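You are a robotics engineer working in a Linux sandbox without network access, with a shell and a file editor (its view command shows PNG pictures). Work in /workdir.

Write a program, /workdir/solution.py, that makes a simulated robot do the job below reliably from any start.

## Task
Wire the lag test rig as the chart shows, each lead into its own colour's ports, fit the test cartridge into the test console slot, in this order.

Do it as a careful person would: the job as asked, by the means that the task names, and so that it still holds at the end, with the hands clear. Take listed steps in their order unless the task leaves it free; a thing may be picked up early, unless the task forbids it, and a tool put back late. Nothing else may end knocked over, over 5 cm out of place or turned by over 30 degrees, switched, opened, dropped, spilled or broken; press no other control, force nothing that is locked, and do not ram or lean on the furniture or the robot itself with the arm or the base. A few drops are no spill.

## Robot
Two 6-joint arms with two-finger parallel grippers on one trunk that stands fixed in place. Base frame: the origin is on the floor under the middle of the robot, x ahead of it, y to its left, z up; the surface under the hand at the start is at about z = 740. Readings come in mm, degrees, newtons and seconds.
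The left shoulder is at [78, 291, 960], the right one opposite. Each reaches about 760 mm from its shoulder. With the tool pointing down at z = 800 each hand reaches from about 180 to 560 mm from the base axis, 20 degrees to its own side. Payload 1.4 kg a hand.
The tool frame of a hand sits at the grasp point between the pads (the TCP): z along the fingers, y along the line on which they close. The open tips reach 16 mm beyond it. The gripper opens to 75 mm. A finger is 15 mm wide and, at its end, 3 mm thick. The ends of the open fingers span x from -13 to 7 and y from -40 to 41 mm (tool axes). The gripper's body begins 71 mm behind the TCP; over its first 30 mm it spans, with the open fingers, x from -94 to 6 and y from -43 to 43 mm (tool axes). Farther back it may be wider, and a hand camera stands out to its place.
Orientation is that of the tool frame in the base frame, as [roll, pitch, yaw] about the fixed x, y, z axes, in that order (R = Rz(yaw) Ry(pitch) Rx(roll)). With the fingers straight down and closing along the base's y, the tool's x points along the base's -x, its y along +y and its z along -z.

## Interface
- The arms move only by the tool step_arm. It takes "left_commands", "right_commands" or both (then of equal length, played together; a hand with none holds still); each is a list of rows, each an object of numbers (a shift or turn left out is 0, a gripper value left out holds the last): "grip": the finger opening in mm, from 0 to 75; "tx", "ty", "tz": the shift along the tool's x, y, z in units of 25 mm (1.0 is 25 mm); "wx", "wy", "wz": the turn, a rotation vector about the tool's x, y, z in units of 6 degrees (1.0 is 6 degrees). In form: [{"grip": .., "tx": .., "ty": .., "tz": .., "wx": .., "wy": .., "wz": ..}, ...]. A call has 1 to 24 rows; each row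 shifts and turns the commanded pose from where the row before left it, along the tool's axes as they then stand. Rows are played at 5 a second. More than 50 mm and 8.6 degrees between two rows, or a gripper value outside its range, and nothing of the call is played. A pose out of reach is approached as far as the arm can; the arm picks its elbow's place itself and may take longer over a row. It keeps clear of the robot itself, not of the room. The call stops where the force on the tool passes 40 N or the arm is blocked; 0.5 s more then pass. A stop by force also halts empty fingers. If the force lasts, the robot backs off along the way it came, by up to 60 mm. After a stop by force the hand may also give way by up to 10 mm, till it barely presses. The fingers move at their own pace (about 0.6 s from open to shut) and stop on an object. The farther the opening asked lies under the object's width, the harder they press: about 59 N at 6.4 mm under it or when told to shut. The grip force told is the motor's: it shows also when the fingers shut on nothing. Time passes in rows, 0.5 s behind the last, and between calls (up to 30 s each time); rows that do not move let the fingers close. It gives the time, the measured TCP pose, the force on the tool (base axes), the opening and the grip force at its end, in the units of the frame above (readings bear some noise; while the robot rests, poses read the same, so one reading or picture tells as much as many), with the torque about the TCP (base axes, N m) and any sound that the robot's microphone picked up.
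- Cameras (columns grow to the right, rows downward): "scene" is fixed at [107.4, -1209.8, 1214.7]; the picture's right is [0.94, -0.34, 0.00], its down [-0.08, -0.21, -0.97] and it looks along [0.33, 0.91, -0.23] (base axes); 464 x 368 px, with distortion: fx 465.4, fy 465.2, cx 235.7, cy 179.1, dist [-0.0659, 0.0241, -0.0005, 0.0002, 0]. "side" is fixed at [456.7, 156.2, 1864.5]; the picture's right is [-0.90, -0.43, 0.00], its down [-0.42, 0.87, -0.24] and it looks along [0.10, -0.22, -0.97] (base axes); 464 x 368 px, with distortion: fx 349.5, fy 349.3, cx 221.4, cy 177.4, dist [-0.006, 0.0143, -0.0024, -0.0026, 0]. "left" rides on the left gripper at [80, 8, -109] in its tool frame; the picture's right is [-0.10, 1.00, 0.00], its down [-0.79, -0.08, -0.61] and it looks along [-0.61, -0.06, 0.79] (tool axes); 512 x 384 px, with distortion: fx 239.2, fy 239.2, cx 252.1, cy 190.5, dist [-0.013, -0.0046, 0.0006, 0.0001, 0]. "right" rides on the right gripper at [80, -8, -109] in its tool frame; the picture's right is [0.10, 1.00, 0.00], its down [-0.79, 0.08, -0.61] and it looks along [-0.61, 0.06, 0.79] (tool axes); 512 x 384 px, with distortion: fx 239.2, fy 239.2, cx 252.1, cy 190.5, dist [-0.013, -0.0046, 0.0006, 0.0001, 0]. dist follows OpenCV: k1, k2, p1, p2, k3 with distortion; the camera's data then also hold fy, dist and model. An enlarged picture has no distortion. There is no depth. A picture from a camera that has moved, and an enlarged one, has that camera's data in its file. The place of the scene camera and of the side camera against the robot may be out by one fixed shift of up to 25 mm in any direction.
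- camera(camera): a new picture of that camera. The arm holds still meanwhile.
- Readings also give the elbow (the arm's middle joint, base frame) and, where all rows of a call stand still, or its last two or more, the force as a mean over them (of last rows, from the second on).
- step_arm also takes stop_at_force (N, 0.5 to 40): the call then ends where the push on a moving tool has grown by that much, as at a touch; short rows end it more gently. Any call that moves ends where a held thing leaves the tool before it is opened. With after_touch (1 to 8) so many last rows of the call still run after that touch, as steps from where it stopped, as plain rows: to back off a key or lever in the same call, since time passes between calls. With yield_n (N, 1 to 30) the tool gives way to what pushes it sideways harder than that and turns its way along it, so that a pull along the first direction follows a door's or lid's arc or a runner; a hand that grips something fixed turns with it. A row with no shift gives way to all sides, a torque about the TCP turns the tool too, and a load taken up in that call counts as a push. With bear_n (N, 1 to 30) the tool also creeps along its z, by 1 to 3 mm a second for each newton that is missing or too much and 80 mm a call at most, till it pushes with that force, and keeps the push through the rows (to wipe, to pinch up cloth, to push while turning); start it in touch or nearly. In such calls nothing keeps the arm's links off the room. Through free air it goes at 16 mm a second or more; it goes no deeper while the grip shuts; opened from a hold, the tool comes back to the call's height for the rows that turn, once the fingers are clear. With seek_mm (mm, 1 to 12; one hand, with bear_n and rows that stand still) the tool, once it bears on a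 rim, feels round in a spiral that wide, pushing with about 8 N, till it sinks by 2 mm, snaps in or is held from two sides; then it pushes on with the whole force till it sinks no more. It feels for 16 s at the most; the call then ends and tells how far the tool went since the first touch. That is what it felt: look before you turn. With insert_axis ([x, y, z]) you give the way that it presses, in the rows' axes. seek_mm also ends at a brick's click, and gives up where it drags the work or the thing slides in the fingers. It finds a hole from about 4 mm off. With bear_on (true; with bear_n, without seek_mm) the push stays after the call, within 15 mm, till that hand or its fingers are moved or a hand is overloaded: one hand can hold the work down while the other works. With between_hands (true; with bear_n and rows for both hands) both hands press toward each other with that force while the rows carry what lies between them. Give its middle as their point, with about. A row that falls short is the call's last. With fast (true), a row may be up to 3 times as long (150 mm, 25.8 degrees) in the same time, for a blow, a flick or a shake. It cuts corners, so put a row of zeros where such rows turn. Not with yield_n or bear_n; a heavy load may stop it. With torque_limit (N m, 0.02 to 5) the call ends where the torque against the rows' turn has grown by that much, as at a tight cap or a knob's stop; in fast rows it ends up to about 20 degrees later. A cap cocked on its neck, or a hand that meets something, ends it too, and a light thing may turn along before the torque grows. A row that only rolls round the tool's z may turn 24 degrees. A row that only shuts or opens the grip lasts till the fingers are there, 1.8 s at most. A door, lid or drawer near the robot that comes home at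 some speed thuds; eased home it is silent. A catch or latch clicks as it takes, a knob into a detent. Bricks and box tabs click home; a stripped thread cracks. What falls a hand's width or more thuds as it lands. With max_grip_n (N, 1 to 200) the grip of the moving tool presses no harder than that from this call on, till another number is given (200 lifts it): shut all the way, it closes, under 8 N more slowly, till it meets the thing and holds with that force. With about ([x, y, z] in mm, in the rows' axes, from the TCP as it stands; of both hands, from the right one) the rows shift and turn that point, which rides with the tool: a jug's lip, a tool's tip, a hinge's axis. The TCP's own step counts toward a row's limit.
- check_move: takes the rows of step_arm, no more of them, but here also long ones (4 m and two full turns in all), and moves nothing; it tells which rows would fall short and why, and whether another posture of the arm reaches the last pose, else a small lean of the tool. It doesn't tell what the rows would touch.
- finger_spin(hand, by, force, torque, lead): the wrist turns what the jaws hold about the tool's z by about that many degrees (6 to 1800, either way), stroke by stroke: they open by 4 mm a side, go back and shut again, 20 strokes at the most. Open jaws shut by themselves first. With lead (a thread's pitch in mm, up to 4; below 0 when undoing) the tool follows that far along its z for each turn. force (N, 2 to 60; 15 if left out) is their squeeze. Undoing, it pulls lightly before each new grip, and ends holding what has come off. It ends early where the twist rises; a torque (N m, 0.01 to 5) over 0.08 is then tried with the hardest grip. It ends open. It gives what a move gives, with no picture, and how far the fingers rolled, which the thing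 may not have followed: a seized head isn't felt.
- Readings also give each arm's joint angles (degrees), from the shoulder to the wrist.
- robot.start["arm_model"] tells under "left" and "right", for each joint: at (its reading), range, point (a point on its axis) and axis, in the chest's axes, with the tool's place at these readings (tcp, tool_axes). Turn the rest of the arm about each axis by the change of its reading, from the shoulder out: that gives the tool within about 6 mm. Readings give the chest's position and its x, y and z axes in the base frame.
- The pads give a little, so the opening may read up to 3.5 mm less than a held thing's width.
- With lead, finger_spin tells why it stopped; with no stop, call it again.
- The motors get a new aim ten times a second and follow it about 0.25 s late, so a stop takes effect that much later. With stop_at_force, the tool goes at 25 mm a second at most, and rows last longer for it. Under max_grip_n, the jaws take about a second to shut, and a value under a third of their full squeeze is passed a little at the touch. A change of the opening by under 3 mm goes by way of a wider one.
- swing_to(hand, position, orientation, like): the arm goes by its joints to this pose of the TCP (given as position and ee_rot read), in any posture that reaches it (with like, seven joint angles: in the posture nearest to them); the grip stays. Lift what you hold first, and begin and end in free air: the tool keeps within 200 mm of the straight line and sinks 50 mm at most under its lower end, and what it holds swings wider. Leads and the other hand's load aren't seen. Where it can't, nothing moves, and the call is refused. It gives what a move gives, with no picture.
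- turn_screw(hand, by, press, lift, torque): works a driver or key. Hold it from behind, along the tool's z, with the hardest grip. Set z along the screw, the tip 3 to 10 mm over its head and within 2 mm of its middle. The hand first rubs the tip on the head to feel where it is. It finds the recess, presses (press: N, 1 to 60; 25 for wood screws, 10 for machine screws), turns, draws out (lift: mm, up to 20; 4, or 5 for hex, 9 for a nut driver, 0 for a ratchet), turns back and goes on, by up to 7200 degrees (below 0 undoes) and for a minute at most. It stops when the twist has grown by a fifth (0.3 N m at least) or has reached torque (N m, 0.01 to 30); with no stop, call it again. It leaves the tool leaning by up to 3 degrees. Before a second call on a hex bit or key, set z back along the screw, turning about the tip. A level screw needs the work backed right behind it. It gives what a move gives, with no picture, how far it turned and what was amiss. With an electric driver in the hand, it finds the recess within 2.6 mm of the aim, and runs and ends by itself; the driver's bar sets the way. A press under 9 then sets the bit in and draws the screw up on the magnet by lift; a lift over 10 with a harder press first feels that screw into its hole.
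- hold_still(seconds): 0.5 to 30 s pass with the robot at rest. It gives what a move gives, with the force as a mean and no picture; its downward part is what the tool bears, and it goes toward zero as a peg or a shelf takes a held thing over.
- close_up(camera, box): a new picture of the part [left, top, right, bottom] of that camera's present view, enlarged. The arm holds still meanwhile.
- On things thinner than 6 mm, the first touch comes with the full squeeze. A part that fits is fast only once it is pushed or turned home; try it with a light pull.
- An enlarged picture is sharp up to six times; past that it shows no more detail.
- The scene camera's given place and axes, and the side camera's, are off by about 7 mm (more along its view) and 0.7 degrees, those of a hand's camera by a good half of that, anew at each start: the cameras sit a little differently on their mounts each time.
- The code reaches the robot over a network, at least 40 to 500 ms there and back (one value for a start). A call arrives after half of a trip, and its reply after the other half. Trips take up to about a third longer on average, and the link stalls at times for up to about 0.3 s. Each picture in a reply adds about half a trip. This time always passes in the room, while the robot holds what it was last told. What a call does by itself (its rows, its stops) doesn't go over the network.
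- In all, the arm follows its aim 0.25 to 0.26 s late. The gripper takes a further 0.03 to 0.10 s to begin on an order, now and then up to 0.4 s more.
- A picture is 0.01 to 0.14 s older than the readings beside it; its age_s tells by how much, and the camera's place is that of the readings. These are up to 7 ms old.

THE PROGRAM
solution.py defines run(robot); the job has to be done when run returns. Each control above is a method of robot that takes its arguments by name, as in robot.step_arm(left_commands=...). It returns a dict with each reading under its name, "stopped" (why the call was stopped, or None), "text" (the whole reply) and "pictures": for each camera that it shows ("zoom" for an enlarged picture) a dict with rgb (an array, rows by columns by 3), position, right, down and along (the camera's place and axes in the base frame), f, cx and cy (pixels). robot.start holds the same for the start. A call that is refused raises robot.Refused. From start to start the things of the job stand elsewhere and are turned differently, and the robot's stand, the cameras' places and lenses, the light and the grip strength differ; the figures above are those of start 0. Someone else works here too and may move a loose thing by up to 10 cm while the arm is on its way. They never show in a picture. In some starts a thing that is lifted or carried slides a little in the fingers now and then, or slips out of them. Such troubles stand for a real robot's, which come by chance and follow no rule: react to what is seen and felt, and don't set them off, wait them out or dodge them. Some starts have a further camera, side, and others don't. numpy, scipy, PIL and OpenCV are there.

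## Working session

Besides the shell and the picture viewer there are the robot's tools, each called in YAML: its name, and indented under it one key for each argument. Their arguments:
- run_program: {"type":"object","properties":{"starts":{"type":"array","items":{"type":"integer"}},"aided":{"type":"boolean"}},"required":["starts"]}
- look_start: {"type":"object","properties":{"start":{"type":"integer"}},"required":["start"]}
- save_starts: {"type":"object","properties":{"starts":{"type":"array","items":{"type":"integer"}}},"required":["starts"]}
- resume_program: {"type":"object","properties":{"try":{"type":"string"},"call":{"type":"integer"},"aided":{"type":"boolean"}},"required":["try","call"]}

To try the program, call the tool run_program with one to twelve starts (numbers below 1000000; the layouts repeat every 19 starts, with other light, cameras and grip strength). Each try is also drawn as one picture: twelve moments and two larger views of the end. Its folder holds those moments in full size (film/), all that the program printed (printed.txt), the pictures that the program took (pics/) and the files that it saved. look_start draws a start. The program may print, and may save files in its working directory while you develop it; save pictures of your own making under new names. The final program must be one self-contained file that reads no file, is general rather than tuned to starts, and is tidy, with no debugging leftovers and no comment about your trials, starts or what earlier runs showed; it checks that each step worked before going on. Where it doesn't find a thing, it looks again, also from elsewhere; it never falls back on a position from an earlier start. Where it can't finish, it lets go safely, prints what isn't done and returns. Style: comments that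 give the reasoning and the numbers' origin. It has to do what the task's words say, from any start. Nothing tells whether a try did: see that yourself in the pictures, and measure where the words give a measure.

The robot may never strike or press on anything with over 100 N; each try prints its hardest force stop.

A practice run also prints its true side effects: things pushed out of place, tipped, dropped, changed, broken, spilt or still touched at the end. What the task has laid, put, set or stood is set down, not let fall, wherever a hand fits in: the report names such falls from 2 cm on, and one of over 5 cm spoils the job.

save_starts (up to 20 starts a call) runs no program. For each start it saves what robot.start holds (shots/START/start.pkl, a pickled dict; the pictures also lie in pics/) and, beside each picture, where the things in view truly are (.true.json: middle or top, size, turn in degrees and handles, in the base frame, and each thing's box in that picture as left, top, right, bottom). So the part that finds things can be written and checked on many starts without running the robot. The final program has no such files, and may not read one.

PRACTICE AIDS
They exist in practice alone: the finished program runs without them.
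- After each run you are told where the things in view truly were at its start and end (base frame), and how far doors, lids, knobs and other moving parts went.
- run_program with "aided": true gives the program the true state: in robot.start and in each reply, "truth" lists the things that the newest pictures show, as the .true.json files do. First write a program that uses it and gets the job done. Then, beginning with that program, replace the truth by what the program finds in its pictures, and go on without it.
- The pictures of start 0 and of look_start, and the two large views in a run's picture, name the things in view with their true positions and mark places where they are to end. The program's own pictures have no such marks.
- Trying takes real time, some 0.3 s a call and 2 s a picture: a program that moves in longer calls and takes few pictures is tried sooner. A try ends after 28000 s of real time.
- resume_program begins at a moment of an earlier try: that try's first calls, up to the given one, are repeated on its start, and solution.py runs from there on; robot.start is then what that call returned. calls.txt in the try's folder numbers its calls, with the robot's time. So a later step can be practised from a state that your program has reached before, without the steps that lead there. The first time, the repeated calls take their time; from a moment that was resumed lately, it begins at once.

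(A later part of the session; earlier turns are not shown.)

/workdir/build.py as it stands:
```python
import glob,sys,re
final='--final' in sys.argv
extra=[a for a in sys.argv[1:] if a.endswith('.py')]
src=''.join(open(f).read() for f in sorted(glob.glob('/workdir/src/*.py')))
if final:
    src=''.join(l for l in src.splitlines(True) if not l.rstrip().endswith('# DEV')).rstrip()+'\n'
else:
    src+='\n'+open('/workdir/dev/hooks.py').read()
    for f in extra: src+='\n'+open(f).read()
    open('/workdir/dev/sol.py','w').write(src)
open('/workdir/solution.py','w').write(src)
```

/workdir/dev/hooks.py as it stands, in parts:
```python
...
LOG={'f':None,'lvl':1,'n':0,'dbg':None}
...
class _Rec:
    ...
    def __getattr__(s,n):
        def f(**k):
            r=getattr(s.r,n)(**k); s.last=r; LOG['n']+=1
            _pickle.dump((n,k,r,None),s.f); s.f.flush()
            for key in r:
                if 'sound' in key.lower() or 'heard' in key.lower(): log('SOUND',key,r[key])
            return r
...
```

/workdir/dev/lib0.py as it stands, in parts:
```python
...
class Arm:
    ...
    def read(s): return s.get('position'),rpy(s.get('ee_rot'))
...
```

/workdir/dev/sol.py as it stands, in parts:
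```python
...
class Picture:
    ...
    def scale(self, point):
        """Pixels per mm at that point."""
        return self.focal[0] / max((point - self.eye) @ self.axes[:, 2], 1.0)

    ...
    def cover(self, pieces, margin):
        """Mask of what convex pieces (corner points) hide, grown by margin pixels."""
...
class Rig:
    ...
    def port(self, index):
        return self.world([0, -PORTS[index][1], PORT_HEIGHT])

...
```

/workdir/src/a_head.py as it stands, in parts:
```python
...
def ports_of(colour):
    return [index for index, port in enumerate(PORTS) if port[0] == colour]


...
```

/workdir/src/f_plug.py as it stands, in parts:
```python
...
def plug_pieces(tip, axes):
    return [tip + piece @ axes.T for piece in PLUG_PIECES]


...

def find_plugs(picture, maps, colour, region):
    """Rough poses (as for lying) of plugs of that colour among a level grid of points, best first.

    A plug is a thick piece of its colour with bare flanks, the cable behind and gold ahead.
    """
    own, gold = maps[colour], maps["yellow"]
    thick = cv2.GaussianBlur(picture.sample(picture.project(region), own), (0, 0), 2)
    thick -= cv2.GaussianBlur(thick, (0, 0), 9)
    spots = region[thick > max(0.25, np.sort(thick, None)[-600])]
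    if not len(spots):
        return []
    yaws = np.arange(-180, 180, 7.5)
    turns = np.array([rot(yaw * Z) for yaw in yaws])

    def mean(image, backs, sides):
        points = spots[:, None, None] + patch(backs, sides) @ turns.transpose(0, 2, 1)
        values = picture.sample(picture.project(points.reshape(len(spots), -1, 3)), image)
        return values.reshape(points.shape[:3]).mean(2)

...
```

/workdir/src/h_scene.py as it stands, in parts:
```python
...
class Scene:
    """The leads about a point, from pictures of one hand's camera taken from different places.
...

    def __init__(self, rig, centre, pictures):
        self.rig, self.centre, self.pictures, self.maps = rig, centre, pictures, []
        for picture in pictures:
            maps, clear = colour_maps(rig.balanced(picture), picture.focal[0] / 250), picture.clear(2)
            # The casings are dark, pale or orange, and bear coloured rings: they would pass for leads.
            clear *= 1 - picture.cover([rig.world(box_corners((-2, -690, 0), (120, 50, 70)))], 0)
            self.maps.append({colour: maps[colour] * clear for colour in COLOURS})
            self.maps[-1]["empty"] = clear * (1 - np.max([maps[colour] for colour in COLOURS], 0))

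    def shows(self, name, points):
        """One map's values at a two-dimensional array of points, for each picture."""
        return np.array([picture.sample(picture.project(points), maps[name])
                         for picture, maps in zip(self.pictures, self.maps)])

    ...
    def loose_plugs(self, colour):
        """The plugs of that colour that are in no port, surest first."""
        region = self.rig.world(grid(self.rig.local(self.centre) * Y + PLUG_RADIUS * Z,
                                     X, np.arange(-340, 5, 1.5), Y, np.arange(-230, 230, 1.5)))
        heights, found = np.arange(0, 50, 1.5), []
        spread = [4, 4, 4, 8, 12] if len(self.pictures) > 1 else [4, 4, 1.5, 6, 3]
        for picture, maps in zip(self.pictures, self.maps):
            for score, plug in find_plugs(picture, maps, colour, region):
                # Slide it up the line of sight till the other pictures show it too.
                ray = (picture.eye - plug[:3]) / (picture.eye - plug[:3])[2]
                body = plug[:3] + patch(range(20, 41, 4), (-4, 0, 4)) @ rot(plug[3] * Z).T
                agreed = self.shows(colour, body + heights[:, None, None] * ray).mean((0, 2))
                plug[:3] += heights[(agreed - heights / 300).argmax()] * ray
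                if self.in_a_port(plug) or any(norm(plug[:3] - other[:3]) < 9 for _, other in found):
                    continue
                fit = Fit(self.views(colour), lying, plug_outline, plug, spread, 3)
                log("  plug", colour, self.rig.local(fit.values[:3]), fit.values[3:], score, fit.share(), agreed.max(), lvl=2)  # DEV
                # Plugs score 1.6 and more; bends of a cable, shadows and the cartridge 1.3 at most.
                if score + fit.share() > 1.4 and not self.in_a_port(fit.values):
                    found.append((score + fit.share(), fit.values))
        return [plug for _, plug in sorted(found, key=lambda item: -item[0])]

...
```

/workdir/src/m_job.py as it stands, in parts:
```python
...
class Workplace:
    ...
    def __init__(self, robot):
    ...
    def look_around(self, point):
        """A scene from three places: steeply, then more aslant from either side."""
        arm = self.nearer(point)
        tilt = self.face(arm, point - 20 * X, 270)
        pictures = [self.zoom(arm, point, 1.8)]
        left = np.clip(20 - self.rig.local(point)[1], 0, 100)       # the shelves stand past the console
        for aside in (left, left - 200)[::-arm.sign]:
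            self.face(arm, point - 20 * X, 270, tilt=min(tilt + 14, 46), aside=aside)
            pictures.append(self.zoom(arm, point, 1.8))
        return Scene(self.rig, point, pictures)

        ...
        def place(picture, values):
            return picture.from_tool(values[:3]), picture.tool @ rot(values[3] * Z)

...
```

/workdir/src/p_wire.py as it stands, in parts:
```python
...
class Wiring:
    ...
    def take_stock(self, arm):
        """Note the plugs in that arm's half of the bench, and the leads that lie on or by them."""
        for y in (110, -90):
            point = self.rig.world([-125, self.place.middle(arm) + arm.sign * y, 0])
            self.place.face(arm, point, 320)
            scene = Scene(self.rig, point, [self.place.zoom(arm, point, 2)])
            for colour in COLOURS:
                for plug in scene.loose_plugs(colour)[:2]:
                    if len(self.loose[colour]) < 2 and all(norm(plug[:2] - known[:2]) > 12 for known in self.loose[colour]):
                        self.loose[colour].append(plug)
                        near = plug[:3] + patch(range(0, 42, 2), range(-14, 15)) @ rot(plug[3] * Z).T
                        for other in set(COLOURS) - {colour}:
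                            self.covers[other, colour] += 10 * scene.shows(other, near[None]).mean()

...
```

```bash
cd /workdir && python3 - <<'E'
import re
p='src/h_scene.py'; s=open(p).read()
s=s.replace('''    def __init__(self, rig, centre, pictures):
        self.rig, self.centre, self.pictures, self.maps = rig, centre, pictures, []
''','''    def __init__(self, place, centre, pictures):
        self.plugged, self.centre, self.pictures, self.maps = place.plugged, centre, pictures, []
        self.rig = rig = place.rig
''')
s=s.replace('''        for picture, maps in zip(self.pictures, self.maps):
            for score, plug in find_plugs(picture, maps, colour, region):
''','''        wired = [piece for index in ports_of(colour) if index in self.plugged
                 for piece in plug_pieces(self.rig.port(index) + self.plugged[index] * X, self.rig.axes)]
        for picture, maps in zip(self.pictures, self.maps):
            own = maps[colour] * (1 - picture.cover(wired, 2 * picture.scale(self.centre)))
            for score, plug in find_plugs(picture, own, maps["yellow"], region):
''')
s=s.replace('''                agreed = self.shows(colour, body + heights[:, None, None] * ray).mean((0, 2))
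''','''                body = body + heights[:, None, None] * ray
                agreed = (self.shows(colour, body) - self.shows("empty", body)).mean((0, 2)) / 2
''')
s=s.replace("heights / 300","heights / 600").replace("np.arange(0, 50, 1.5), []","np.arange(0, 66, 1.5), []")
open(p,'w').write(s)
p='src/f_plug.py'; s=open(p).read()
s=s.replace("def find_plugs(picture, maps, colour, region):","def find_plugs(picture, own, gold, region):").replace('''    own, gold = maps[colour], maps["yellow"]\n''','').replace("of plugs of that colour among","of plugs in a colour's map among")
open(p,'w').write(s)
p='src/m_job.py'; s=open(p).read()
s=s.replace("Scene(self.rig, point, pictures)","Scene(self, point, pictures)")
open(p,'w').write(s)
p='src/p_wire.py'; s=open(p).read()
s=s.replace("Scene(self.rig, point, [","Scene(self.place, point, [")
open(p,'w').write(s)
p='dev/hooks.py'; s=open(p).read()
s=s.replace("""            r=getattr(s.r,n)(**k); s.last=r; LOG['n']+=1
""","""            if LOG['n']>LOG.get('limit',2500): raise RuntimeError('call limit')
            r=getattr(s.r,n)(**k); s.last=r; LOG['n']+=1
""")
open(p,'w').write(s)
E
cat dev/state.py dev/t12.py; tail -n 2 runs/014_start0/calls.txt; grep -c . runs/014_start*/calls.txt
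```

```text
from util import *
class R: pass
def state(d,calls,ck=None):
    """Wiring restored from the last checkpoint before the first call, and the pictures of those calls."""
    D=f'/workdir/runs/{d}';cks=sorted(int(x.split('_')[-1][:-4]) for x in glob.glob(D+'/ck_*.pkl'))
    ck=ck or max([c for c in cks if c<=min(calls)] or cks[:1])
    f=open(D+'/log.pkl','rb');r=R();r.start=pickle.load(f)[2];w=restore(r,f'{D}/ck_{ck}.pkl')[0];j=w.place;pics={}
    if min(calls)<ck:
        ck=0
        for a in j.rig.arms:a.command=(a.tcp.copy(),a.tool.copy())
    for n in range(1,max(calls)+1):
        try: name,k,rep,_=pickle.load(f)
        except EOFError: break
        if n<=ck: continue
        if name=='step_arm':
            for a in j.rig.arms:
                rows=k.get(a.side+'_commands')
                if rows:
                    p,A=a.command
                    for v in rows:
                        p=p+A@[25*v.get(x,0) for x in('tx','ty','tz')];A=A@rot([6*v.get(x,0) for x in('wx','wy','wz')])
                    a.command=(p,A);q0=np.array(rep[a.side+'_joint angles'])[JOINTS];q=a.inverse(p,A,q0)
                    if rep['stopped'] or q is None: q=q0;a.command=a.forward(q)[:2]
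                    a.q_command=q;a.take(rep)
        elif name in('camera','close_up') and n in calls:
            pics[n]=Picture(list(rep['pictures'].values())[0],getattr(j,k['camera']));pics[n].n=n
    return w,list(pics.values())
BGR=dict(yellow=(0,220,220),white=(255,255,255),green=(0,200,0),blue=(255,80,0),red=(0,0,255),black=(130,130,130),purple=(255,0,180))
def plan(scene,*lines,size=384):
    """top view and side view of the carved points"""
    im=np.zeros((size,512,3),np.uint8);pts,cols=scene.cables;c=scene.centre;rig=scene.rig
    def put(P,col):
        for p in np.array(P).reshape(-1,3):
            for u in(((p[1]-c[1])*1.15+190,(p[0]-c[0])*1.15+190),(400+(p[2]-rig.bench)*1.5,(p[0]-c[0])*1.15+190)):
                if 0<=u[0]<512 and 0<=u[1]<size: im[int(u[1]),int(u[0])]=col
    im[:,400]=60;im[:,442]=40;im[min(int((rig.pose[0]-c[0])*1.15+190),size-1)]=60
    for p,k in zip(pts,cols):put(p,BGR[k])
    for l in lines:put(l,(255,255,0))
    return im
from state import *
import time
sol.LOG['lvl']=2;ims=[]
for d,ns,col,c in(('014_start9',(467,476,483),'white',(-60,-96)),('014_start15',(333,335,337,339,341,343,345),'red',(-60,-380)),('014_start9',(635,642,651),'green',(-60,-280))):
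    w,pics=state(d,ns);print([(p.n,w.rig.local(p.eye).round()) for p in pics]);pics=pics[:3];j=w.place;j.plugged={i:14 for i in j.wired}
    for a in j.rig.arms:a.bias=np.zeros(6)
    t=time.time();s=Scene(w.rig,w.rig.world([*c,5.8]),pics);plugs=s.loose_plugs(col);print(time.time()-t);s.cables;print(time.time()-t,len(s.cables[0]))
    L=[]
    for pl in plugs[:1]:
        e=LeadEnd(j,s,col,pl);i=w.open_ports(col)[0];g=e.best_grasp(i);L.append(e.line)
        if g: print(g.cost,g.back,g.direct,g.entry,g.target,e.way_out(g),e.free_spot(i,g)[0],time.time()-t)
    print([s.depth_in(i) for i in range(14) if abs(PORTS[i][1]+c[1])<110])
    ims+=[draw(p,p.project(s.cables[0]),scale=1) for p in pics[:2]]+[plan(s,*L)]
mont(ims,'/workdir/tmp/a.png',3,0.85)
837 1367.0 s close_up
838 1370.9 s step_arm
runs/014_start0/calls.txt:838
runs/014_start15/calls.txt:492
runs/014_start3/calls.txt:694
runs/014_start9/calls.txt:674
```

```bash
cd /workdir && echo "LOG['limit']=800" > dev/lim.py && python3 build.py dev/lim.py && python3 -c "import solution"
```

```text
(no output)
```

run_program:
  starts: [0,3,9,15]

```text
start 0: the program ran to its end; ended at 1129 s after 673 calls; force stops 0; side effects: hand board was pushed out of place; picture: runs/015_start0/film.png
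truly, at the start (base frame, mm): yellow lead middle [377.0, 153.0, 743.0]; yellow plug middle [491.0, 167.0, 746.0], turned -95.0 degrees; yellow plug middle [487.0, 121.0, 746.0], turned -95.0 degrees; white lead middle [371.0, 224.0, 743.0]; white plug middle [483.0, 251.0, 746.0], turned -88.0 degrees; white plug middle [484.0, 205.0, 746.0], turned -88.0 degrees; green lead middle [341.0, -64.0, 743.0]; green plug middle [452.0, -37.0, 746.0], turned -88.0 degrees; green plug middle [453.0, -83.0, 746.0], turned -88.0 degrees; blue lead middle [329.0, 40.0, 743.0]; blue plug middle [443.0, 50.0, 746.0], turned -96.0 degrees; blue plug middle [437.0, 5.0, 746.0], turned -96.0 degrees; red lead middle [289.0, -178.0, 743.0]; red plug middle [397.0, -139.0, 746.0], turned -82.0 degrees; red plug middle [403.0, -185.0, 746.0], turned -82.0 degrees; black lead middle [360.0, -364.0, 743.0]
truly, at the end (base frame, mm): yellow lead middle [442.0, 209.0, 757.0]; yellow plug middle [548.0, 288.0, 770.0], turned -90.0 degrees; yellow plug middle [548.0, 153.0, 770.0], turned -90.0 degrees; white lead middle [441.0, 192.0, 756.0]; white plug middle [548.0, 252.0, 770.0], turned -90.0 degrees; white plug middle [548.0, 119.0, 770.0], turned -90.0 degrees; green lead middle [442.0, -8.0, 754.0]; green plug middle [548.0, 69.0, 770.0], turned -90.0 degrees; green plug middle [548.0, -69.0, 770.0], turned -91.0 degrees; blue lead middle [442.0, -22.0, 758.0]; blue plug middle [548.0, 35.0, 770.0], turned -90.0 degrees; blue plug middle [548.0, -103.0, 770.0], turned -91.0 degrees; red lead middle [441.0, -72.0, 756.0]; red plug middle [548.0, 1.0, 770.0], turned -89.0 degrees; red plug middle [548.0, -137.0, 770.0], turned -90.0 degrees; black lead middle [439.0, -255.0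, 757.0]
next_plug['black']: the fingers shut beside the black plug
next_plug['black']: the right camera cannot get over [ 479. -734.  744.]
next_plug['black']: the right camera cannot get over [ 479. -734.  744.]
next_plug['black']: the right camera cannot get over [ 479. -734.  744.]
next_plug['black']: the right camera cannot get over [ 479. -734.  744.]
next_plug['black']: the right camera cannot get over [ 479. -734.  744.]
next_plug['black']: the right camera cannot get over [ 479. -734.  744.]
missing [11]

start 3: the program crashed; ended at 1193 s after 801 calls; force stops 0; side effects: hand cell rest was pushed out of place; hand cell1 was pushed out of place; hand cell0 was pushed out of place; picture: runs/015_start3/film.png
truly, at the start (base frame, mm): yellow lead middle [322.0, 145.0, 743.0]; yellow plug middle [418.0, 207.0, 746.0], turned -69.0 degrees; yellow plug middle [435.0, 164.0, 746.0], turned -69.0 degrees; white lead middle [349.0, 359.0, 743.0]; white plug middle [455.0, 316.0, 746.0], turned -124.0 degrees; white plug middle [429.0, 278.0, 746.0], turned -124.0 degrees; green lead middle [350.0, -4.0, 744.0]; green plug middle [461.0, 12.0, 746.0], turned -89.0 degrees; green plug middle [463.0, -32.0, 746.0], turned -94.0 degrees; blue lead middle [398.0, 37.0, 743.0]; blue plug middle [496.0, 97.0, 746.0], turned -70.0 degrees; blue plug middle [511.0, 52.0, 746.0], turned -71.0 degrees; red lead middle [391.0, -86.0, 743.0]; red plug middle [503.0, -64.0, 746.0], turned -91.0 degrees; red plug middle [502.0, -110.0, 746.0], turned -91.0 degrees; black lead middle [386.0, -292.0, 743.0]
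truly, at the end (base frame, mm): yellow lead middle [441.0, 265.0, 756.0]; yellow plug middle [548.0, 338.0, 770.0], turned -90.0 degrees; yellow plug middle [548.0, 203.0, 770.0], turned -90.0 degrees; white lead middle [442.0, 248.0, 755.0]; white plug middle [548.0, 302.0, 770.0], turned -90.0 degrees; white plug middle [548.0, 169.0, 770.0], turned -90.0 degrees; green lead middle [442.0, 39.0, 757.0]; green plug middle [548.0, 119.0, 770.0], turned -89.0 degrees; green plug middle [548.0, -19.0, 770.0], turned -89.0 degrees; blue lead middle [442.0, 20.0, 756.0]; blue plug middle [548.0, 85.0, 770.0], turned -90.0 degrees; blue plug middle [548.0, -53.0, 770.0], turned -91.0 degrees; red lead middle [440.0, -16.0, 757.0]; red plug middle [548.0, 51.0, 770.0], turned -90.0 degrees; red plug middle [547.0, -87.0, 769.0], turned -90.0 degrees; black lead middle [441.0, -220.0, 755.0]
next_plug['blue']: the fingers shut beside the blue plug
next_plug['black']: no loose black plug is to be seen
next_plug['black']: the fingers shut beside the black plug
next_plug['black']: the fingers shut beside the black plug
next_plug['black']: the black plug no longer shows where it lay
Traceback (most recent call last):
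  File "solution.py", line 1794, in run
    try: _run(_Rec(robot))
         ~~~~^^^^^^^^^^^^^
  File "solution.py", line 1763, in run
    wiring.wire_all()
    ~~~~~~~~~~~~~~~^^
  File "solution.py", line 1748, in wire_all
    self.place.attempt(self.next_plug, colour)
    ~~~~~~~~~~~~~~~~~~^^^^^^^^^^^^^^^^^^^^^^^^
  File "solution.py", line 1135, in attempt
    return step(*arguments)
  File "solution.py", line 1704, in next_plug
    self.pick(end, grasp)
    ~~~~~~~~~^^^^^^^^^^^^
  File "solution.py", line 1537, in pick
    arm.move(putting(point, np.r_[grasp.entry[:2], height] + aside, axes), grip=1, step=8)
    ~~~~~~~~^^^^^^^^^^^^^^^^^^^^^^^^^^^^^^^^^^^^^^^^^^^^^^^^^^^^^^^^^^^^^^^^^^^^^^^^^^^^^^
  File "solution.py", line 364, in move
    self.follow(path, grip, rest)
    ~~~~~~~~~~~^^^^^^^^^^^^^^^^^^
  File "solution.py", line 338, in follow
    self.play(commands + [path[-1] + self.bias + lead], grip, rest - 1)
    ~~~~~~~~~^^^^^^^^^^^^^^^^^^^^^^^^^^^^^^^^^^^^^^^^^^^^^^^^^^^^^^^^^^
  File "solution.py", line 288, in play
    self.take(self.robot.step_arm(**{self.side + "_commands": rows[first:first + 24]}))
              ~~~~~~~~~~~~~~~~~~~^^^^^^^^^^^^^^^^^^^^^^^^^^^^^^^^^^^^^^^^^^^^^^^^^^^^^
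  File "solution.py", line 1783, in f
    if LOG['n']>LOG.get('limit',2500): raise RuntimeError('call limit')
                                       ^^^^^^^^^^^^^^^^^^^^^^^^^^^^^^^^
RuntimeError: call limit

start 9: the program crashed; ended at 1416 s after 801 calls; force stops 0; side effects: rig green lead a is still touched; picture: runs/015_start9/film.png
truly, at the start (base frame, mm): yellow lead middle [347.0, 239.0, 743.0]; yellow plug middle [456.0, 204.0, 746.0], turned -120.0 degrees; yellow plug middle [433.0, 164.0, 746.0], turned -120.0 degrees; white lead middle [395.0, 294.0, 743.0]; white plug middle [509.0, 299.0, 746.0], turned -99.0 degrees; white plug middle [502.0, 253.0, 746.0], turned -99.0 degrees; green lead middle [325.0, -26.0, 744.0]; green plug middle [429.0, 28.0, 746.0], turned -71.0 degrees; green plug middle [435.0, -15.0, 746.0], turned -75.0 degrees; blue lead middle [393.0, 135.0, 743.0]; blue plug middle [507.0, 136.0, 746.0], turned -101.0 degrees; blue plug middle [498.0, 91.0, 746.0], turned -101.0 degrees; red lead middle [388.0, -63.0, 743.0]; red plug middle [503.0, -59.0, 746.0], turned -95.0 degrees; red plug middle [495.0, -104.0, 746.0], turned -101.0 degrees; black lead middle [302.0, -328.0, 743.0]
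truly, at the end (base frame, mm): yellow lead middle [441.0, 261.0, 756.0]; yellow plug middle [547.0, 338.0, 770.0], turned -90.0 degrees; yellow plug middle [548.0, 203.0, 770.0], turned -90.0 degrees; white lead middle [441.0, 246.0, 756.0]; white plug middle [548.0, 302.0, 770.0], turned -90.0 degrees; white plug middle [548.0, 169.0, 770.0], turned -90.0 degrees; green lead middle [443.0, 36.0, 754.0]; green plug middle [548.0, 119.0, 769.0], turned -89.0 degrees; green plug middle [548.0, -19.0, 770.0], turned -91.0 degrees; blue lead middle [441.0, 21.0, 755.0]; blue plug middle [548.0, 85.0, 770.0], turned -90.0 degrees; blue plug middle [548.0, -53.0, 770.0], turned -91.0 degrees; red lead middle [456.0, 15.0, 759.0]; red plug middle [548.0, 51.0, 770.0], turned -90.0 degrees; red plug middle [548.0, -87.0, 770.0], turned -91.0 degrees; black lead middle [438.0, -210.0, 756.0]
next_plug['blue']: the pin does not find its hole
next_plug['yellow']: left arm: stopped in row 1 (left hand): the held thing left the tool; the commanded pose is now the measured one
next_plug['white']: left arm: stopped in row 4 (left hand): the held thing left the tool; the commanded pose is now the measured one
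next_plug['white']: the fingers shut beside the white plug
next_plug['green']: the fingers shut beside the green plug
next_plug['green']: the fingers shut beside the green plug
Traceback (most recent call last):
  File "solution.py", line 1794, in run
    try: _run(_Rec(robot))
         ~~~~^^^^^^^^^^^^^
  File "solution.py", line 1763, in run
    wiring.wire_all()
    ~~~~~~~~~~~~~~~^^
  File "solution.py", line 1748, in wire_all
    self.place.attempt(self.next_plug, colour)
    ~~~~~~~~~~~~~~~~~~^^^^^^^^^^^^^^^^^^^^^^^^
  File "solution.py", line 1135, in attempt
    return step(*arguments)
  File "solution.py", line 1712, in next_plug
    self.plug_in(arm, index, hold)
    ~~~~~~~~~~~~^^^^^^^^^^^^^^^^^^
  File "solution.py", line 1681, in plug_in
    self.push_home(arm, index, tip)
    ~~~~~~~~~~~~~~^^^^^^^^^^^^^^^^^
  File "solution.py", line 1665, in push_home
    arm.ease_to(arm.at_rest)
    ~~~~~~~~~~~^^^^^^^^^^^^^
  File "solution.py", line 325, in ease_to
    self.play(list(np.linspace(self.q_command, command, count)[1:]) + list(then), rest=rest)
    ~~~~~~~~~^^^^^^^^^^^^^^^^^^^^^^^^^^^^^^^^^^^^^^^^^^^^^^^^^^^^^^^^^^^^^^^^^^^^^^^^^^^^^^^
  File "solution.py", line 288, in play
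    self.take(self.robot.step_arm(**{self.side + "_commands": rows[first:first + 24]}))
              ~~~~~~~~~~~~~~~~~~~^^^^^^^^^^^^^^^^^^^^^^^^^^^^^^^^^^^^^^^^^^^^^^^^^^^^^
  File "solution.py", line 1783, in f
    if LOG['n']>LOG.get('limit',2500): raise RuntimeError('call limit')
                                       ^^^^^^^^^^^^^^^^^^^^^^^^^^^^^^^^
RuntimeError: call limit

start 15: the program ran to its end; ended at 1072 s after 684 calls; force stops 0; side effects: none; picture: runs/015_start15/film.png
truly, at the start (base frame, mm): yellow lead middle [364.0, 214.0, 743.0]; yellow plug middle [473.0, 250.0, 746.0], turned -83.0 degrees; yellow plug middle [478.0, 204.0, 746.0], turned -83.0 degrees; white lead middle [385.0, 340.0, 743.0]; white plug middle [498.0, 355.0, 746.0], turned -94.0 degrees; white plug middle [495.0, 309.0, 746.0], turned -94.0 degrees; green lead middle [315.0, 45.0, 744.0]; green plug middle [421.0, 89.0, 746.0], turned -85.0 degrees; green plug middle [431.0, 33.0, 746.0], turned -80.0 degrees; blue lead middle [373.0, 145.0, 743.0]; blue plug middle [484.0, 172.0, 746.0], turned -88.0 degrees; blue plug middle [485.0, 126.0, 746.0], turned -88.0 degrees; red lead middle [395.0, 79.0, 743.0]; red plug middle [511.0, 79.0, 746.0], turned -104.0 degrees; red plug middle [498.0, 35.0, 746.0], turned -97.0 degrees; black lead middle [242.0, -293.0, 742.0]
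truly, at the end (base frame, mm): yellow lead middle [442.0, 306.0, 758.0]; yellow plug middle [548.0, 388.0, 770.0], turned -90.0 degrees; yellow plug middle [548.0, 253.0, 770.0], turned -90.0 degrees; white lead middle [441.0, 290.0, 756.0]; white plug middle [548.0, 352.0, 770.0], turned -91.0 degrees; white plug middle [548.0, 219.0, 770.0], turned -90.0 degrees; green lead middle [445.0, 77.0, 757.0]; green plug middle [548.0, 169.0, 770.0], turned -89.0 degrees; green plug middle [548.0, 31.0, 770.0], turned -90.0 degrees; blue lead middle [444.0, 82.0, 760.0]; blue plug middle [548.0, 135.0, 770.0], turned -90.0 degrees; blue plug middle [548.0, -3.0, 770.0], turned -90.0 degrees; red lead middle [445.0, 36.0, 756.0]; red plug middle [548.0, 101.0, 770.0], turned -90.0 degrees; red plug middle [548.0, -37.0, 770.0], turned -91.0 degrees; black lead middle [438.0, -160.0, 756.0]
next_plug['white']: the fingers shut beside the white plug
next_plug['green']: the fingers shut beside the green plug
missing []
```

```bash
cd /workdir; for s in 0 3; do echo == $s; grep -E "ORDER|PORT|PLUG|MISS|lay anew|MAKE WAY|CHECK|FAILED|STOP|END" runs/015_start$s/log.txt | cut -c1-130; done
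```

```text
== 0
[44] ORDER ('yellow', 'white', 'green', 'red', 'purple', 'black', 'blue') [2, 2, 2, 2, 2, 2, 2]
[50] PORT 0
[50] PLUG yellow left [ -75.79 -120.87    8.79] [-4.38 -1.97] cost 0.0 True 31 19.6 None
[76] PORT 2
[76] PLUG yellow left [ -76.52 -163.08    8.74] [-38.43  -2.57] cost 0.26 True 31 19.6 4.0
[108] PORT 3
[108] PLUG white left [-82.1  -83.07   7.42] [ 1.97 -0.49] cost 0.0 True 31 19.6 None
[138] PORT 1
[138] PLUG white left [-56.65 -26.22   8.04] [19.63 -0.72] cost 0.42 True 29 19.6 0.0
[157] MISS [0.84 0.38 0.48] [0.   0.43 0.92]
[172] PORT 4
[172] PLUG green left [-114.52 -326.13    8.18] [ 0.89 -1.74] cost 0.0 True 31 19.6 None
[205] PORT 7
[205] PLUG green right [-104.57 -371.94    6.86] [-45.37  -5.06] cost 0.27 True 31 19.6 6.0
[236] PORT 6
[236] PLUG red right [-167.63 -427.54    3.85] [ 6.59 -4.53] cost 0.0 True 31 19.6 None
[245] lay anew [-150.   -413.54    5.8 ] 0.0
[254] PORT 6
[254] PLUG red right [-150.96 -414.07    7.15] [ 3.03 -1.64] cost 0.0 True 31 19.6 None
[282] PORT 9
[282] PLUG red right [-147.38 -474.55    4.66] [-67.37   1.52] cost 0.31 True 37 19.6 4.0
[316] PORT 13
[316] PLUG purple right [ -77.77 -543.83    7.3 ] [19.76 -0.99] cost 0.0 True 31 19.6 None
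[342] PORT 11
[342] PLUG purple right [ -94.21 -501.66   10.54] [41.79 -2.12] cost 0.27 True 31 19.6 -6.0
[367] MISS [-0.77 -0.98 -1.  ] [ 0.   -0.91 -1.33]
[380] PORT 10
[380] PLUG black right [ -92.53 -643.9     6.56] [-2.75 -1.45] cost 0.16 True 31 19.6 0.0
[412] PORT 12
[412] PLUG black right [ -94.59 -683.32    8.86] [-35.65  -2.44] cost 0.0 True 31 19.6 None
[442] PORT 8
[442] PLUG blue right [-126.29 -283.52    3.64] [-10.48  -6.73] cost 0.03 True 31 19.6 0.0
[456] lay anew [-120.   -367.52    5.8 ] -10.48
[465] PORT 5
[465] PLUG blue left [-111.57 -236.3     5.22] [-1.26 -3.11] cost 0.25 True 40 19.6 0.0
[499] PORT 8
[499] PLUG blue right [-115.02 -360.05    7.79] [-28.38  -5.15] cost 3.04 True 31 19.6 0.0
[529] CHECK 10 None
[529] CHECK 11 12.68
[529] CHECK 12 None
[529] CHECK 13 13.58
[535] CHECK 7 13.5
[535] CHECK 8 14.01
[535] CHECK 9 14.35
[542] CHECK 4 13.43
[542] CHECK 5 13.19
[542] CHECK 6 14.15
[548] CHECK 0 15.23
[548] CHECK 1 14.24
[548] CHECK 2 14.65
[548] CHECK 3 13.74
[573] PORT 10
[573] PLUG black right [  -29.88 -1000.2      8.98] [-3.22 -4.91] cost 1.81 False 90 13.0 None
[582] FAILED ('black',) the fingers shut beside the black plug
[589] FAILED ('black',) the right camera cannot get over [ 479. -734.  744.]
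[595] FAILED ('black',) the right camera cannot get over [ 479. -734.  744.]
[601] FAILED ('black',) the right camera cannot get over [ 479. -734.  744.]
[607] FAILED ('black',) the right camera cannot get over [ 479. -734.  744.]
[613] FAILED ('black',) the right camera cannot get over [ 479. -734.  744.]
[619] FAILED ('black',) the right camera cannot get over [ 479. -734.  744.]
[627] CHECK 10 15.08
[627] CHECK 11 11.29
[627] CHECK 12 12.01
[627] CHECK 13 14.39
[633] CHECK 7 14.31
[633] CHECK 8 15.88
[633] CHECK 9 16.06
[640] CHECK 4 14.32
[640] CHECK 5 13.87
[640] CHECK 6 15.02
[646] CHECK 0 16.16
[646] CHECK 1 14.76
[646] CHECK 2 15.79
[646] CHECK 3 13.17
[653] CHECK 10 13.04
[653] CHECK 11 12.17
[653] CHECK 12 14.82
[653] CHECK 13 13.21
[659] CHECK 7 15.07
[659] CHECK 8 13.01
[659] CHECK 9 15.51
[666] CHECK 4 13.3
[666] CHECK 5 13.61
[666] CHECK 6 13.18
[672] CHECK 0 14.71
[672] CHECK 1 13.81
[672] CHECK 2 14.05
[672] CHECK 3 13.4
[673] END real 1560.8 cpu 52.52
== 3
[44] ORDER ('black', 'white', 'yellow', 'green', 'blue', 'red', 'purple') [2, 2, 2, 2, 2, 2, 2]
[44] MAKE WAY 10 purple
[51] PLUG purple right [ -79.35 -486.92    7.52] [ 2.21 -2.18] cost 0.0 True 31 19.6 None
[58] lay anew [-120.   -500.92    5.8 ] 0.0
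[67] PORT 10
[67] PLUG black right [ -68.37 -605.18    5.53] [ 1.14 -1.77] cost 0.0 True 31 19.6 None
[92] PORT 12
[92] PLUG black right [ -63.58 -647.55    4.53] [-38.13  -1.73] cost 0.33 True 31 19.6 6.0
[124] PORT 3
[124] PLUG white left [-134.94  -56.93    7.14] [-34.65   0.03] cost 0.46 True 31 19.6 8.0
[156] PORT 1
[156] PLUG white left [-95.3  -21.92   9.3 ] [44.27 -0.36] cost 0.28 True 31 19.6 -6.0
[190] PORT 0
[190] PLUG yellow left [-148.42 -131.89   10.16] [21.3  -0.93] cost 1.17 False 24 19.6 0.0
[205] lay anew [-120.   -103.89    5.8 ] 0.0
[214] PORT 0
[214] PLUG yellow left [-119.36 -104.94    9.07] [ 1.09 -1.33] cost 0.0 True 31 19.6 None
[238] PORT 2
[238] PLUG yellow left [-107.59 -182.59    7.28] [-43.57  -2.91] cost 0.27 True 29 19.6 4.0
[272] PORT 4
[272] PLUG green left [-104.88 -325.23    6.89] [ 1.81 -2.8 ] cost 0.0 True 31 19.6 None
[301] PORT 7
[301] PLUG green right [-110.82 -371.85    7.62] [-21.32  -1.69] cost 0.0 True 31 19.6 None
[318] MISS [ 0.13 -1.31 -2.91] [-0.   -1.3  -2.81]
[322] MISS [ 0.13  3.55 -1.31] [ 0.    3.54 -1.19]
[326] MISS [-0.13  3.52 -1.28] [ 0.    3.52 -1.28]
[330] MISS [-0.33  3.38 -0.68] [ 0.    3.4  -0.78]
[342] MISS [ 0.98 -0.26 -1.07] [ 0.   -0.29 -0.63]
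[346] MISS [ 1.58 -0.03 -0.84] [ 0.   -0.09 -0.15]
[354] MAKE WAY 8 red
[360] PLUG red left [ -64.16 -402.67    9.91] [-0.88 -1.29] cost 0.0 True 31 19.6 None
[368] lay anew [-130.   -374.67    5.8 ] -0.0
[377] PORT 8
[377] PLUG blue right [ -31.16 -284.52    5.39] [13.13 -1.74] cost 0.15 True 40 19.6 None
[408] PORT 5
[408] PLUG blue left [ -34.13 -235.05    6.36] [15.78 -0.79] cost 1.25 False 60 13.0 0.0
[424] lay anew [ -90.   -193.05    5.8 ] 0.0
[433] PORT 5
[433] PLUG blue left [ -90.69 -175.43   10.86] [ 49.37 -13.7 ] cost 0.33 True 37 19.6 -4.0
[447] FAILED ('blue',) the fingers shut beside the blue plug
[456] PORT 5
[456] PLUG blue left [ -88.64 -176.57    7.75] [47.93  1.89] cost 0.25 True 31 19.6 -4.0
[489] PORT 6
[489] PLUG red left [-124.34 -373.65    7.51] [ 3.55 -2.07] cost 0.21 True 37 17.3 0.0
[529] PORT 9
[529] PLUG red right [ -84.06 -442.49    7.81] [-37.76  -3.21] cost 0.26 True 31 19.6 4.0
[562] PORT 13
[562] PLUG purple right [ -96.38 -532.32   10.37] [ 3.83 -1.28] cost 0.0 True 31 19.6 None
[587] PORT 11
[587] PLUG purple right [ -85.89 -485.04    8.42] [31.77  0.48] cost 0.28 True 31 19.6 -6.0
[613] MISS [-0.63 -0.2  -1.4 ] [ 0.   -0.16 -1.67]
[617] MISS [-0.14  0.1  -0.75] [-0.    0.12 -0.78]
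[621] MISS [-0.89 -0.25  0.33] [-0.   -0.18 -0.05]
[634] CHECK 10 13.81
[634] CHECK 11 None
[634] CHECK 12 None
[634] CHECK 13 13.75
[640] CHECK 7 12.98
[640] CHECK 8 10.48
[640] CHECK 9 12.55
[647] CHECK 4 14.48
[647] CHECK 5 13.71
[647] CHECK 6 14.91
[653] CHECK 0 14.45
[653] CHECK 1 14.29
[653] CHECK 2 14.07
[653] CHECK 3 14.35
[678] FAILED ('black',) no loose black plug is to be seen
[703] PORT 12
[703] PLUG black right [  -28.85 -1045.03     5.02] [-4.12 -4.32] cost 1.1 False 31 19.6 None
[710] lay anew [ -90.   -954.03    5.8 ] -0.0
[719] PORT 12
[719] PLUG black right [ -83.92 -919.64    9.23] [-2.45  0.23] cost 2.75 False 100 13.0 -22.0
[731] FAILED ('black',) the fingers shut beside the black plug
[740] PORT 12
[740] PLUG black right [ -81.62 -919.27    8.37] [176.27   0.91] cost 6.06 False 29 19.6 8.0
[756] lay anew [ -80.   -800.27    5.8 ] 88.13
[765] PORT 12
[765] PLUG black right [-116.06 -854.57   14.62] [-86.7   -1.74] cost 4.16 True 31 19.6 20.0
[777] FAILED ('black',) the fingers shut beside the black plug
[786] PORT 12
[786] PLUG black right [ -90.11 -844.63   10.86] [100.67  -7.15] cost 5.44 False 24 19.6 4.0
[789] FAILED ('black',) the black plug no longer shows where it lay
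[798] PORT 12
[798] PLUG black right [ -86.45 -861.59   10.06] [-86.48  -1.77] cost 3.22 True 31 19.6 4.0
[801] END real 1688.87 cpu 65.51
```

View /workdir/runs/015_start0/film.png

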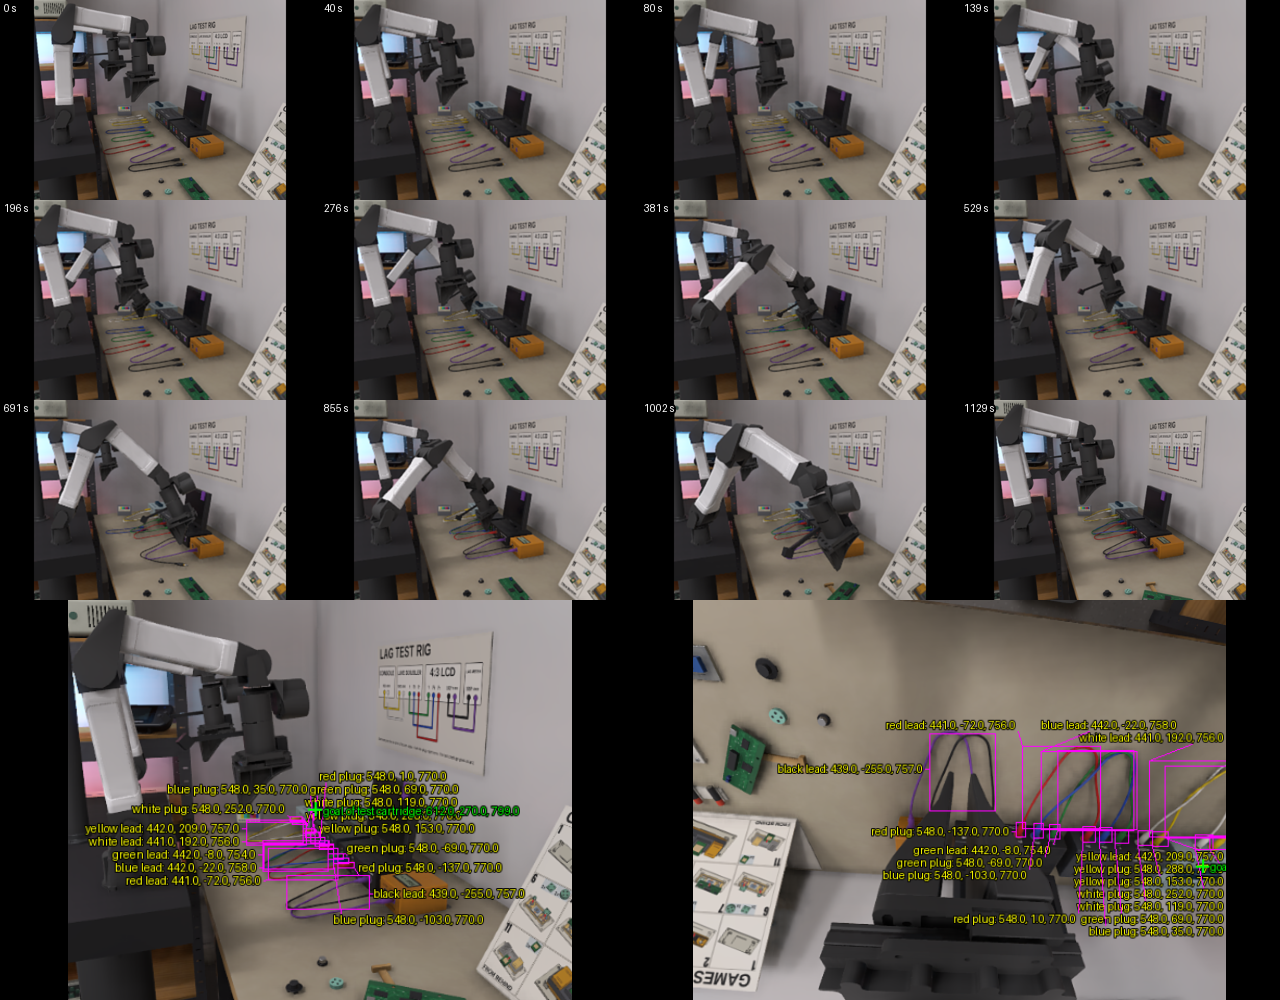

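```bash
cd /workdir && for s in 9 15; do echo == $s; grep -E "ORDER|PLUG|MISS|lay anew|MAKE WAY|FAILED|END" runs/015_start$s/log.txt | cut -c1-120;  grep CHECK runs/015_start$s/log.txt | awk '{printf "%s %s:%s ", $1,$3,$4}'; echo; done
```

```text
== 9
[44] ORDER ('red', 'purple', 'black', 'blue', 'yellow', 'white', 'green') [2, 2, 2, 2, 2, 2, 2]
[51] PLUG red left [ -62.43 -395.89    5.8 ] [-5.49 -2.44] cost 0.0 True 31 19.6 None
[84] PLUG red right [ -56.39 -449.68    8.13] [-23.37  -3.83] cost 0.0 True 31 19.6 None
[105] MISS [-0.01  0.24 -3.15] [-0.    0.25 -3.16]
[109] MISS [ 0.07  0.37 -3.74] [ 0.    0.38 -3.71]
[113] MISS [-0.49  0.4  -3.61] [ 0.    0.46 -3.85]
[117] MISS [-0.47  0.47 -3.75] [-0.    0.53 -3.97]
[137] PLUG purple right [ -86.45 -541.67    9.44] [-9.68 -2.16] cost 0.0 True 31 19.6 None
[155] MISS [ 0.44 -0.11 -0.03] [-0.   -0.15  0.23]
[168] PLUG purple right [ -70.77 -498.26    6.  ] [29.56 -1.36] cost 0.0 True 31 19.6 None
[193] PLUG black right [-162.69 -614.61   10.19] [16.31 -3.65] cost 1.25 False 60 13.0 None
[200] lay anew [-130.   -586.61    5.8 ] 0.0
[209] PLUG black right [-126.81 -588.92    9.38] [-2.21 -3.08] cost 0.0 True 31 19.6 None
[240] PLUG black right [-136.92 -662.02    9.37] [-44.86  -1.62] cost 0.82 True 29 19.6 6.0
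[274] PLUG blue left [ -66.67 -245.87    9.77] [-11.74  -1.61] cost 1.0 False 31 19.6 None
[281] lay anew [-120.   -266.87    5.8 ] -0.0
[290] PLUG blue right [-110.22 -270.82   10.39] [-9.36 -0.87] cost 0.0 True 31 19.6 None
[310] MISS [-0.77 -2.05 -2.94] [-0.   -1.98 -3.28]
[314] MISS [-0.92  2.84 -2.71] [-0.    2.93 -3.11]
[318] MISS [-0.97  2.84 -2.71] [-0.    2.94 -3.13]
[322] MISS [-0.44  2.84 -2.84] [-0.    2.88 -3.03]
[337] MISS [-1.37 -2.16 -2.71] [-0.   -2.04 -3.31]
[341] MISS [-1.45  2.41 -1.17] [-0.    2.54 -1.8 ]
[345] MISS [-0.58  2.52 -1.58] [-0.    2.57 -1.81]
[349] MISS [-0.98  1.81 -0.56] [-0.    1.9  -0.98]
[352] FAILED ('blue',) the pin does not find its hole
[363] PLUG blue right [ -75.11 -393.99    9.99] [-24.68  -4.17] cost 0.02 True 29 19.6 None
[381] MISS [ 0.43 -0.02 -0.42] [-0.   -0.04 -0.18]
[395] PLUG blue left [ -60.73 -209.09    3.79] [40.53  1.6 ] cost 0.42 True 31 19.6 -6.0
[431] PLUG yellow left [-110.13 -131.77   13.15] [-30.03  -2.72] cost 0.24 True 31 19.6 4.0
[447] lay anew [-120.   -208.77    5.8 ] -0.0
[448] FAILED ('yellow',) left arm: stopped in row 1 (left hand): the held thing left the tool; the commanded pose is now
[459] PLUG yellow left [-111.57 -123.61    3.66] [-30.8    1.45] cost 0.29 True 31 19.6 6.0
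[490] PLUG yellow left [-129.34 -164.99    6.91] [-57.56  -3.9 ] cost 1.5 False 60 13.0 8.0
[504] lay anew [ -80.   -136.99    5.8 ] -0.0
[513] PLUG yellow left [ -86.97 -150.36   11.86] [-39.71  -4.55] cost 0.27 True 31 19.6 6.0
[540] MISS [ 0.08  3.13 -1.42] [-0.    3.1  -1.33]
[544] MISS [-0.43 -3.4  -0.62] [-0.   -3.43 -0.8 ]
[548] MISS [ 0.18 -3.26 -1.02] [-0.   -3.26 -0.87]
[561] PLUG white left [-63.92 -84.12  10.89] [-8.24 -2.23] cost 0.0 True 31 19.6 None
[577] FAILED ('white',) left arm: stopped in row 4 (left hand): the held thing left the tool; the commanded pose is now 
[588] PLUG white left [-31.44 -39.58   5.98] [ 2.14 -2.09] cost 0.07 True 37 19.6 None
[605] MISS [-1.52 -0.18 -2.21] [-0.   -0.26 -2.85]
[618] PLUG white left [ -38.17 -166.12   16.77] [-35.72  -1.06] cost 0.52 True 31 17.3 None
[625] FAILED ('white',) the fingers shut beside the white plug
[634] PLUG white left [ -34.43 -166.34   10.77] [-27.83 -10.16] cost 1.43 True 40 17.3 4.0
[658] MISS [-1.6   2.86 -3.45] [ 0.    2.76 -4.12]
[662] MISS [0.54 0.05 2.  ] [0.   0.07 2.28]
[676] PLUG green left [-132.03 -299.42   10.62] [ 8.57 -1.12] cost 3.34 True 31 19.6 8.0
[691] FAILED ('green',) the fingers shut beside the green plug
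[700] PLUG green left [-133.03 -304.44   14.01] [ 9.32 -2.29] cost 1.39 False 60 10.7 None
[705] FAILED ('green',) the fingers shut beside the green plug
[714] PLUG green left [-131.68 -303.22    9.19] [-0.32 -0.84] cost 3.06 False 60 10.7 8.0
[728] lay anew [ -80.   -219.22    5.8 ] -0.0
[737] PLUG green left [ -98.92 -350.1     7.22] [-14.77  -1.67] cost 0.19 True 31 19.6 0.0
[770] PLUG green left [ -69.99 -246.04    9.23] [ 13.91 -14.1 ] cost 0.49 True 37 19.6 2.0
[796] MISS [-0.15  2.07 -2.13] [ 0.    2.06 -2.21]
[801] END real 2007.82 cpu 56.03

== 15
[44] ORDER ('yellow', 'red', 'purple', 'black', 'white', 'green', 'blue') [2, 2, 2, 2, 2, 1, 2]
[50] PLUG yellow left [ -92.07 -137.12    4.5 ] [ 6.72 -1.23] cost 0.0 True 31 19.6 None
[76] PLUG yellow left [ -81.64 -179.39    9.1 ] [-44.73  -4.31] cost 0.24 True 31 19.6 4.0
[110] PLUG red right [ -64.97 -351.02    3.76] [-6.28  0.87] cost 0.0 True 31 19.6 None
[139] PLUG red left [ -45.12 -306.18    7.  ] [-13.71  -1.2 ] cost 0.0 True 31 19.6 None
[166] PLUG purple right [-115.66 -547.08    7.8 ] [-0.89 -0.58] cost 0.0 True 31 19.6 None
[183] MISS [ 0.44 -0.34 -1.34] [ 0.   -0.35 -1.11]
[187] MISS [ 0.44 -0.24 -1.05] [ 0.   -0.26 -0.81]
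[200] PLUG purple right [-105.53 -499.22    8.34] [45.05 -0.64] cost 0.25 True 31 19.6 -4.0
[232] PLUG black right [-243.82 -600.32    8.73] [35.53 -1.44] cost 0.0 True 31 19.6 None
[256] PLUG black right [-175.09 -651.36    4.75] [-69.34   0.53] cost 2.09 False 24 19.6 0.0
[270] lay anew [-120.   -658.36    5.8 ] -0.0
[279] PLUG black right [-120.28 -663.57    5.37] [-38.28   1.85] cost 0.0 True 31 19.6 None
[306] PLUG white left [-71.87 -78.59   7.56] [-4.03 -0.41] cost 0.0 True 31 19.6 None
[323] MISS [ 0.28  0.52 -2.01] [ 0.    0.52 -1.83]
[336] PLUG white left [-44.3  -26.16   9.44] [15.39 -0.3 ] cost 0.44 True 40 19.6 None
[342] FAILED ('white',) the fingers shut beside the white plug
[351] PLUG white left [-36.61 -28.79   4.99] [13.42  0.44] cost 0.28 True 40 17.3 None
[371] MAKE WAY 4 blue
[377] PLUG blue left [ -82.21 -216.      6.91] [ 1.84 -1.09] cost 0.0 True 31 19.6 None
[384] lay anew [-120.  -223.     5.8] 0.0
[393] PLUG green left [-133.36 -359.43    6.01] [4.22 0.17] cost 0.0 True 31 19.6 None
[413] MISS [ 0.63  2.14 -2.9 ] [ 0.    2.16 -2.57]
[417] MISS [ 0.44 -4.37 -1.49] [-0.   -4.32 -1.23]
[421] MISS [ 0.46 -4.55 -1.76] [-0.   -4.5  -1.48]
[425] MISS [ 0.45 -4.72 -1.96] [ 0.   -4.67 -1.68]
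[445] PLUG green left [ -76.23 -292.29    5.81] [13.72 -4.81] cost 1.25 True 40 19.6 -10.0
[458] FAILED ('green',) the fingers shut beside the green plug
[467] PLUG green left [ -59.9  -278.74    5.93] [21.36 -3.42] cost 0.95 True 40 17.3 10.0
[493] MISS [-0.56  0.85 -1.89] [ 0.    0.8  -2.16]
[497] MISS [-0.62 -2.07 -1.69] [ 0.   -2.13 -1.99]
[501] MISS [-0.72 -1.74 -1.25] [ 0.   -1.82 -1.59]
[505] MISS [-0.41 -2.64 -1.43] [ 0.   -2.64 -1.61]
[517] MISS [ 0.02  1.19 -1.98] [ 0.    1.17 -1.96]
[521] MISS [-0.3  -1.76 -1.44] [ 0.   -1.79 -1.57]
[534] PLUG blue left [ -92.05 -259.63    9.96] [ 0.53 -0.83] cost 1.13 False 24 19.6 0.0
[547] lay anew [ -80.   -322.63    5.8 ] 0.0
[556] PLUG blue left [-103.66 -218.32    6.07] [11.82 -0.92] cost 0.0 True 31 19.6 None
[581] PLUG blue left [ -75.21 -304.62    7.75] [-7.31 -6.45] cost 1.12 False 24 19.6 0.0
[594] lay anew [-130.   -430.62    5.8 ] -0.0
[604] PLUG blue right [-117.1  -439.34    7.29] [-42.08  -3.52] cost 0.25 True 31 19.6 4.0
[684] END real 1591.21 cpu 51.87
[638] 10:15.85 [638] 11:14.23 [638] 12:12.47 [638] 13:13.0 [644] 7:10.27 [644] 8:13.21 [644] 9:10.18 [651] 4:15.87 [651] 5:14.95 [651] 6:14.17 [657] 0:15.13 [657] 1:14.32 [657] 2:14.05 [657] 3:12.77 [664] 10:14.34 [664] 11:14.33 [664] 12:13.57 [664] 13:13.89 [670] 7:13.45 [670] 8:14.16 [670] 9:14.85 [677] 4:15.45 [677] 5:14.86 [677] 6:15.09 [683] 0:14.89 [683] 1:14.51 [683] 2:14.5 [683] 3:14.55 
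```

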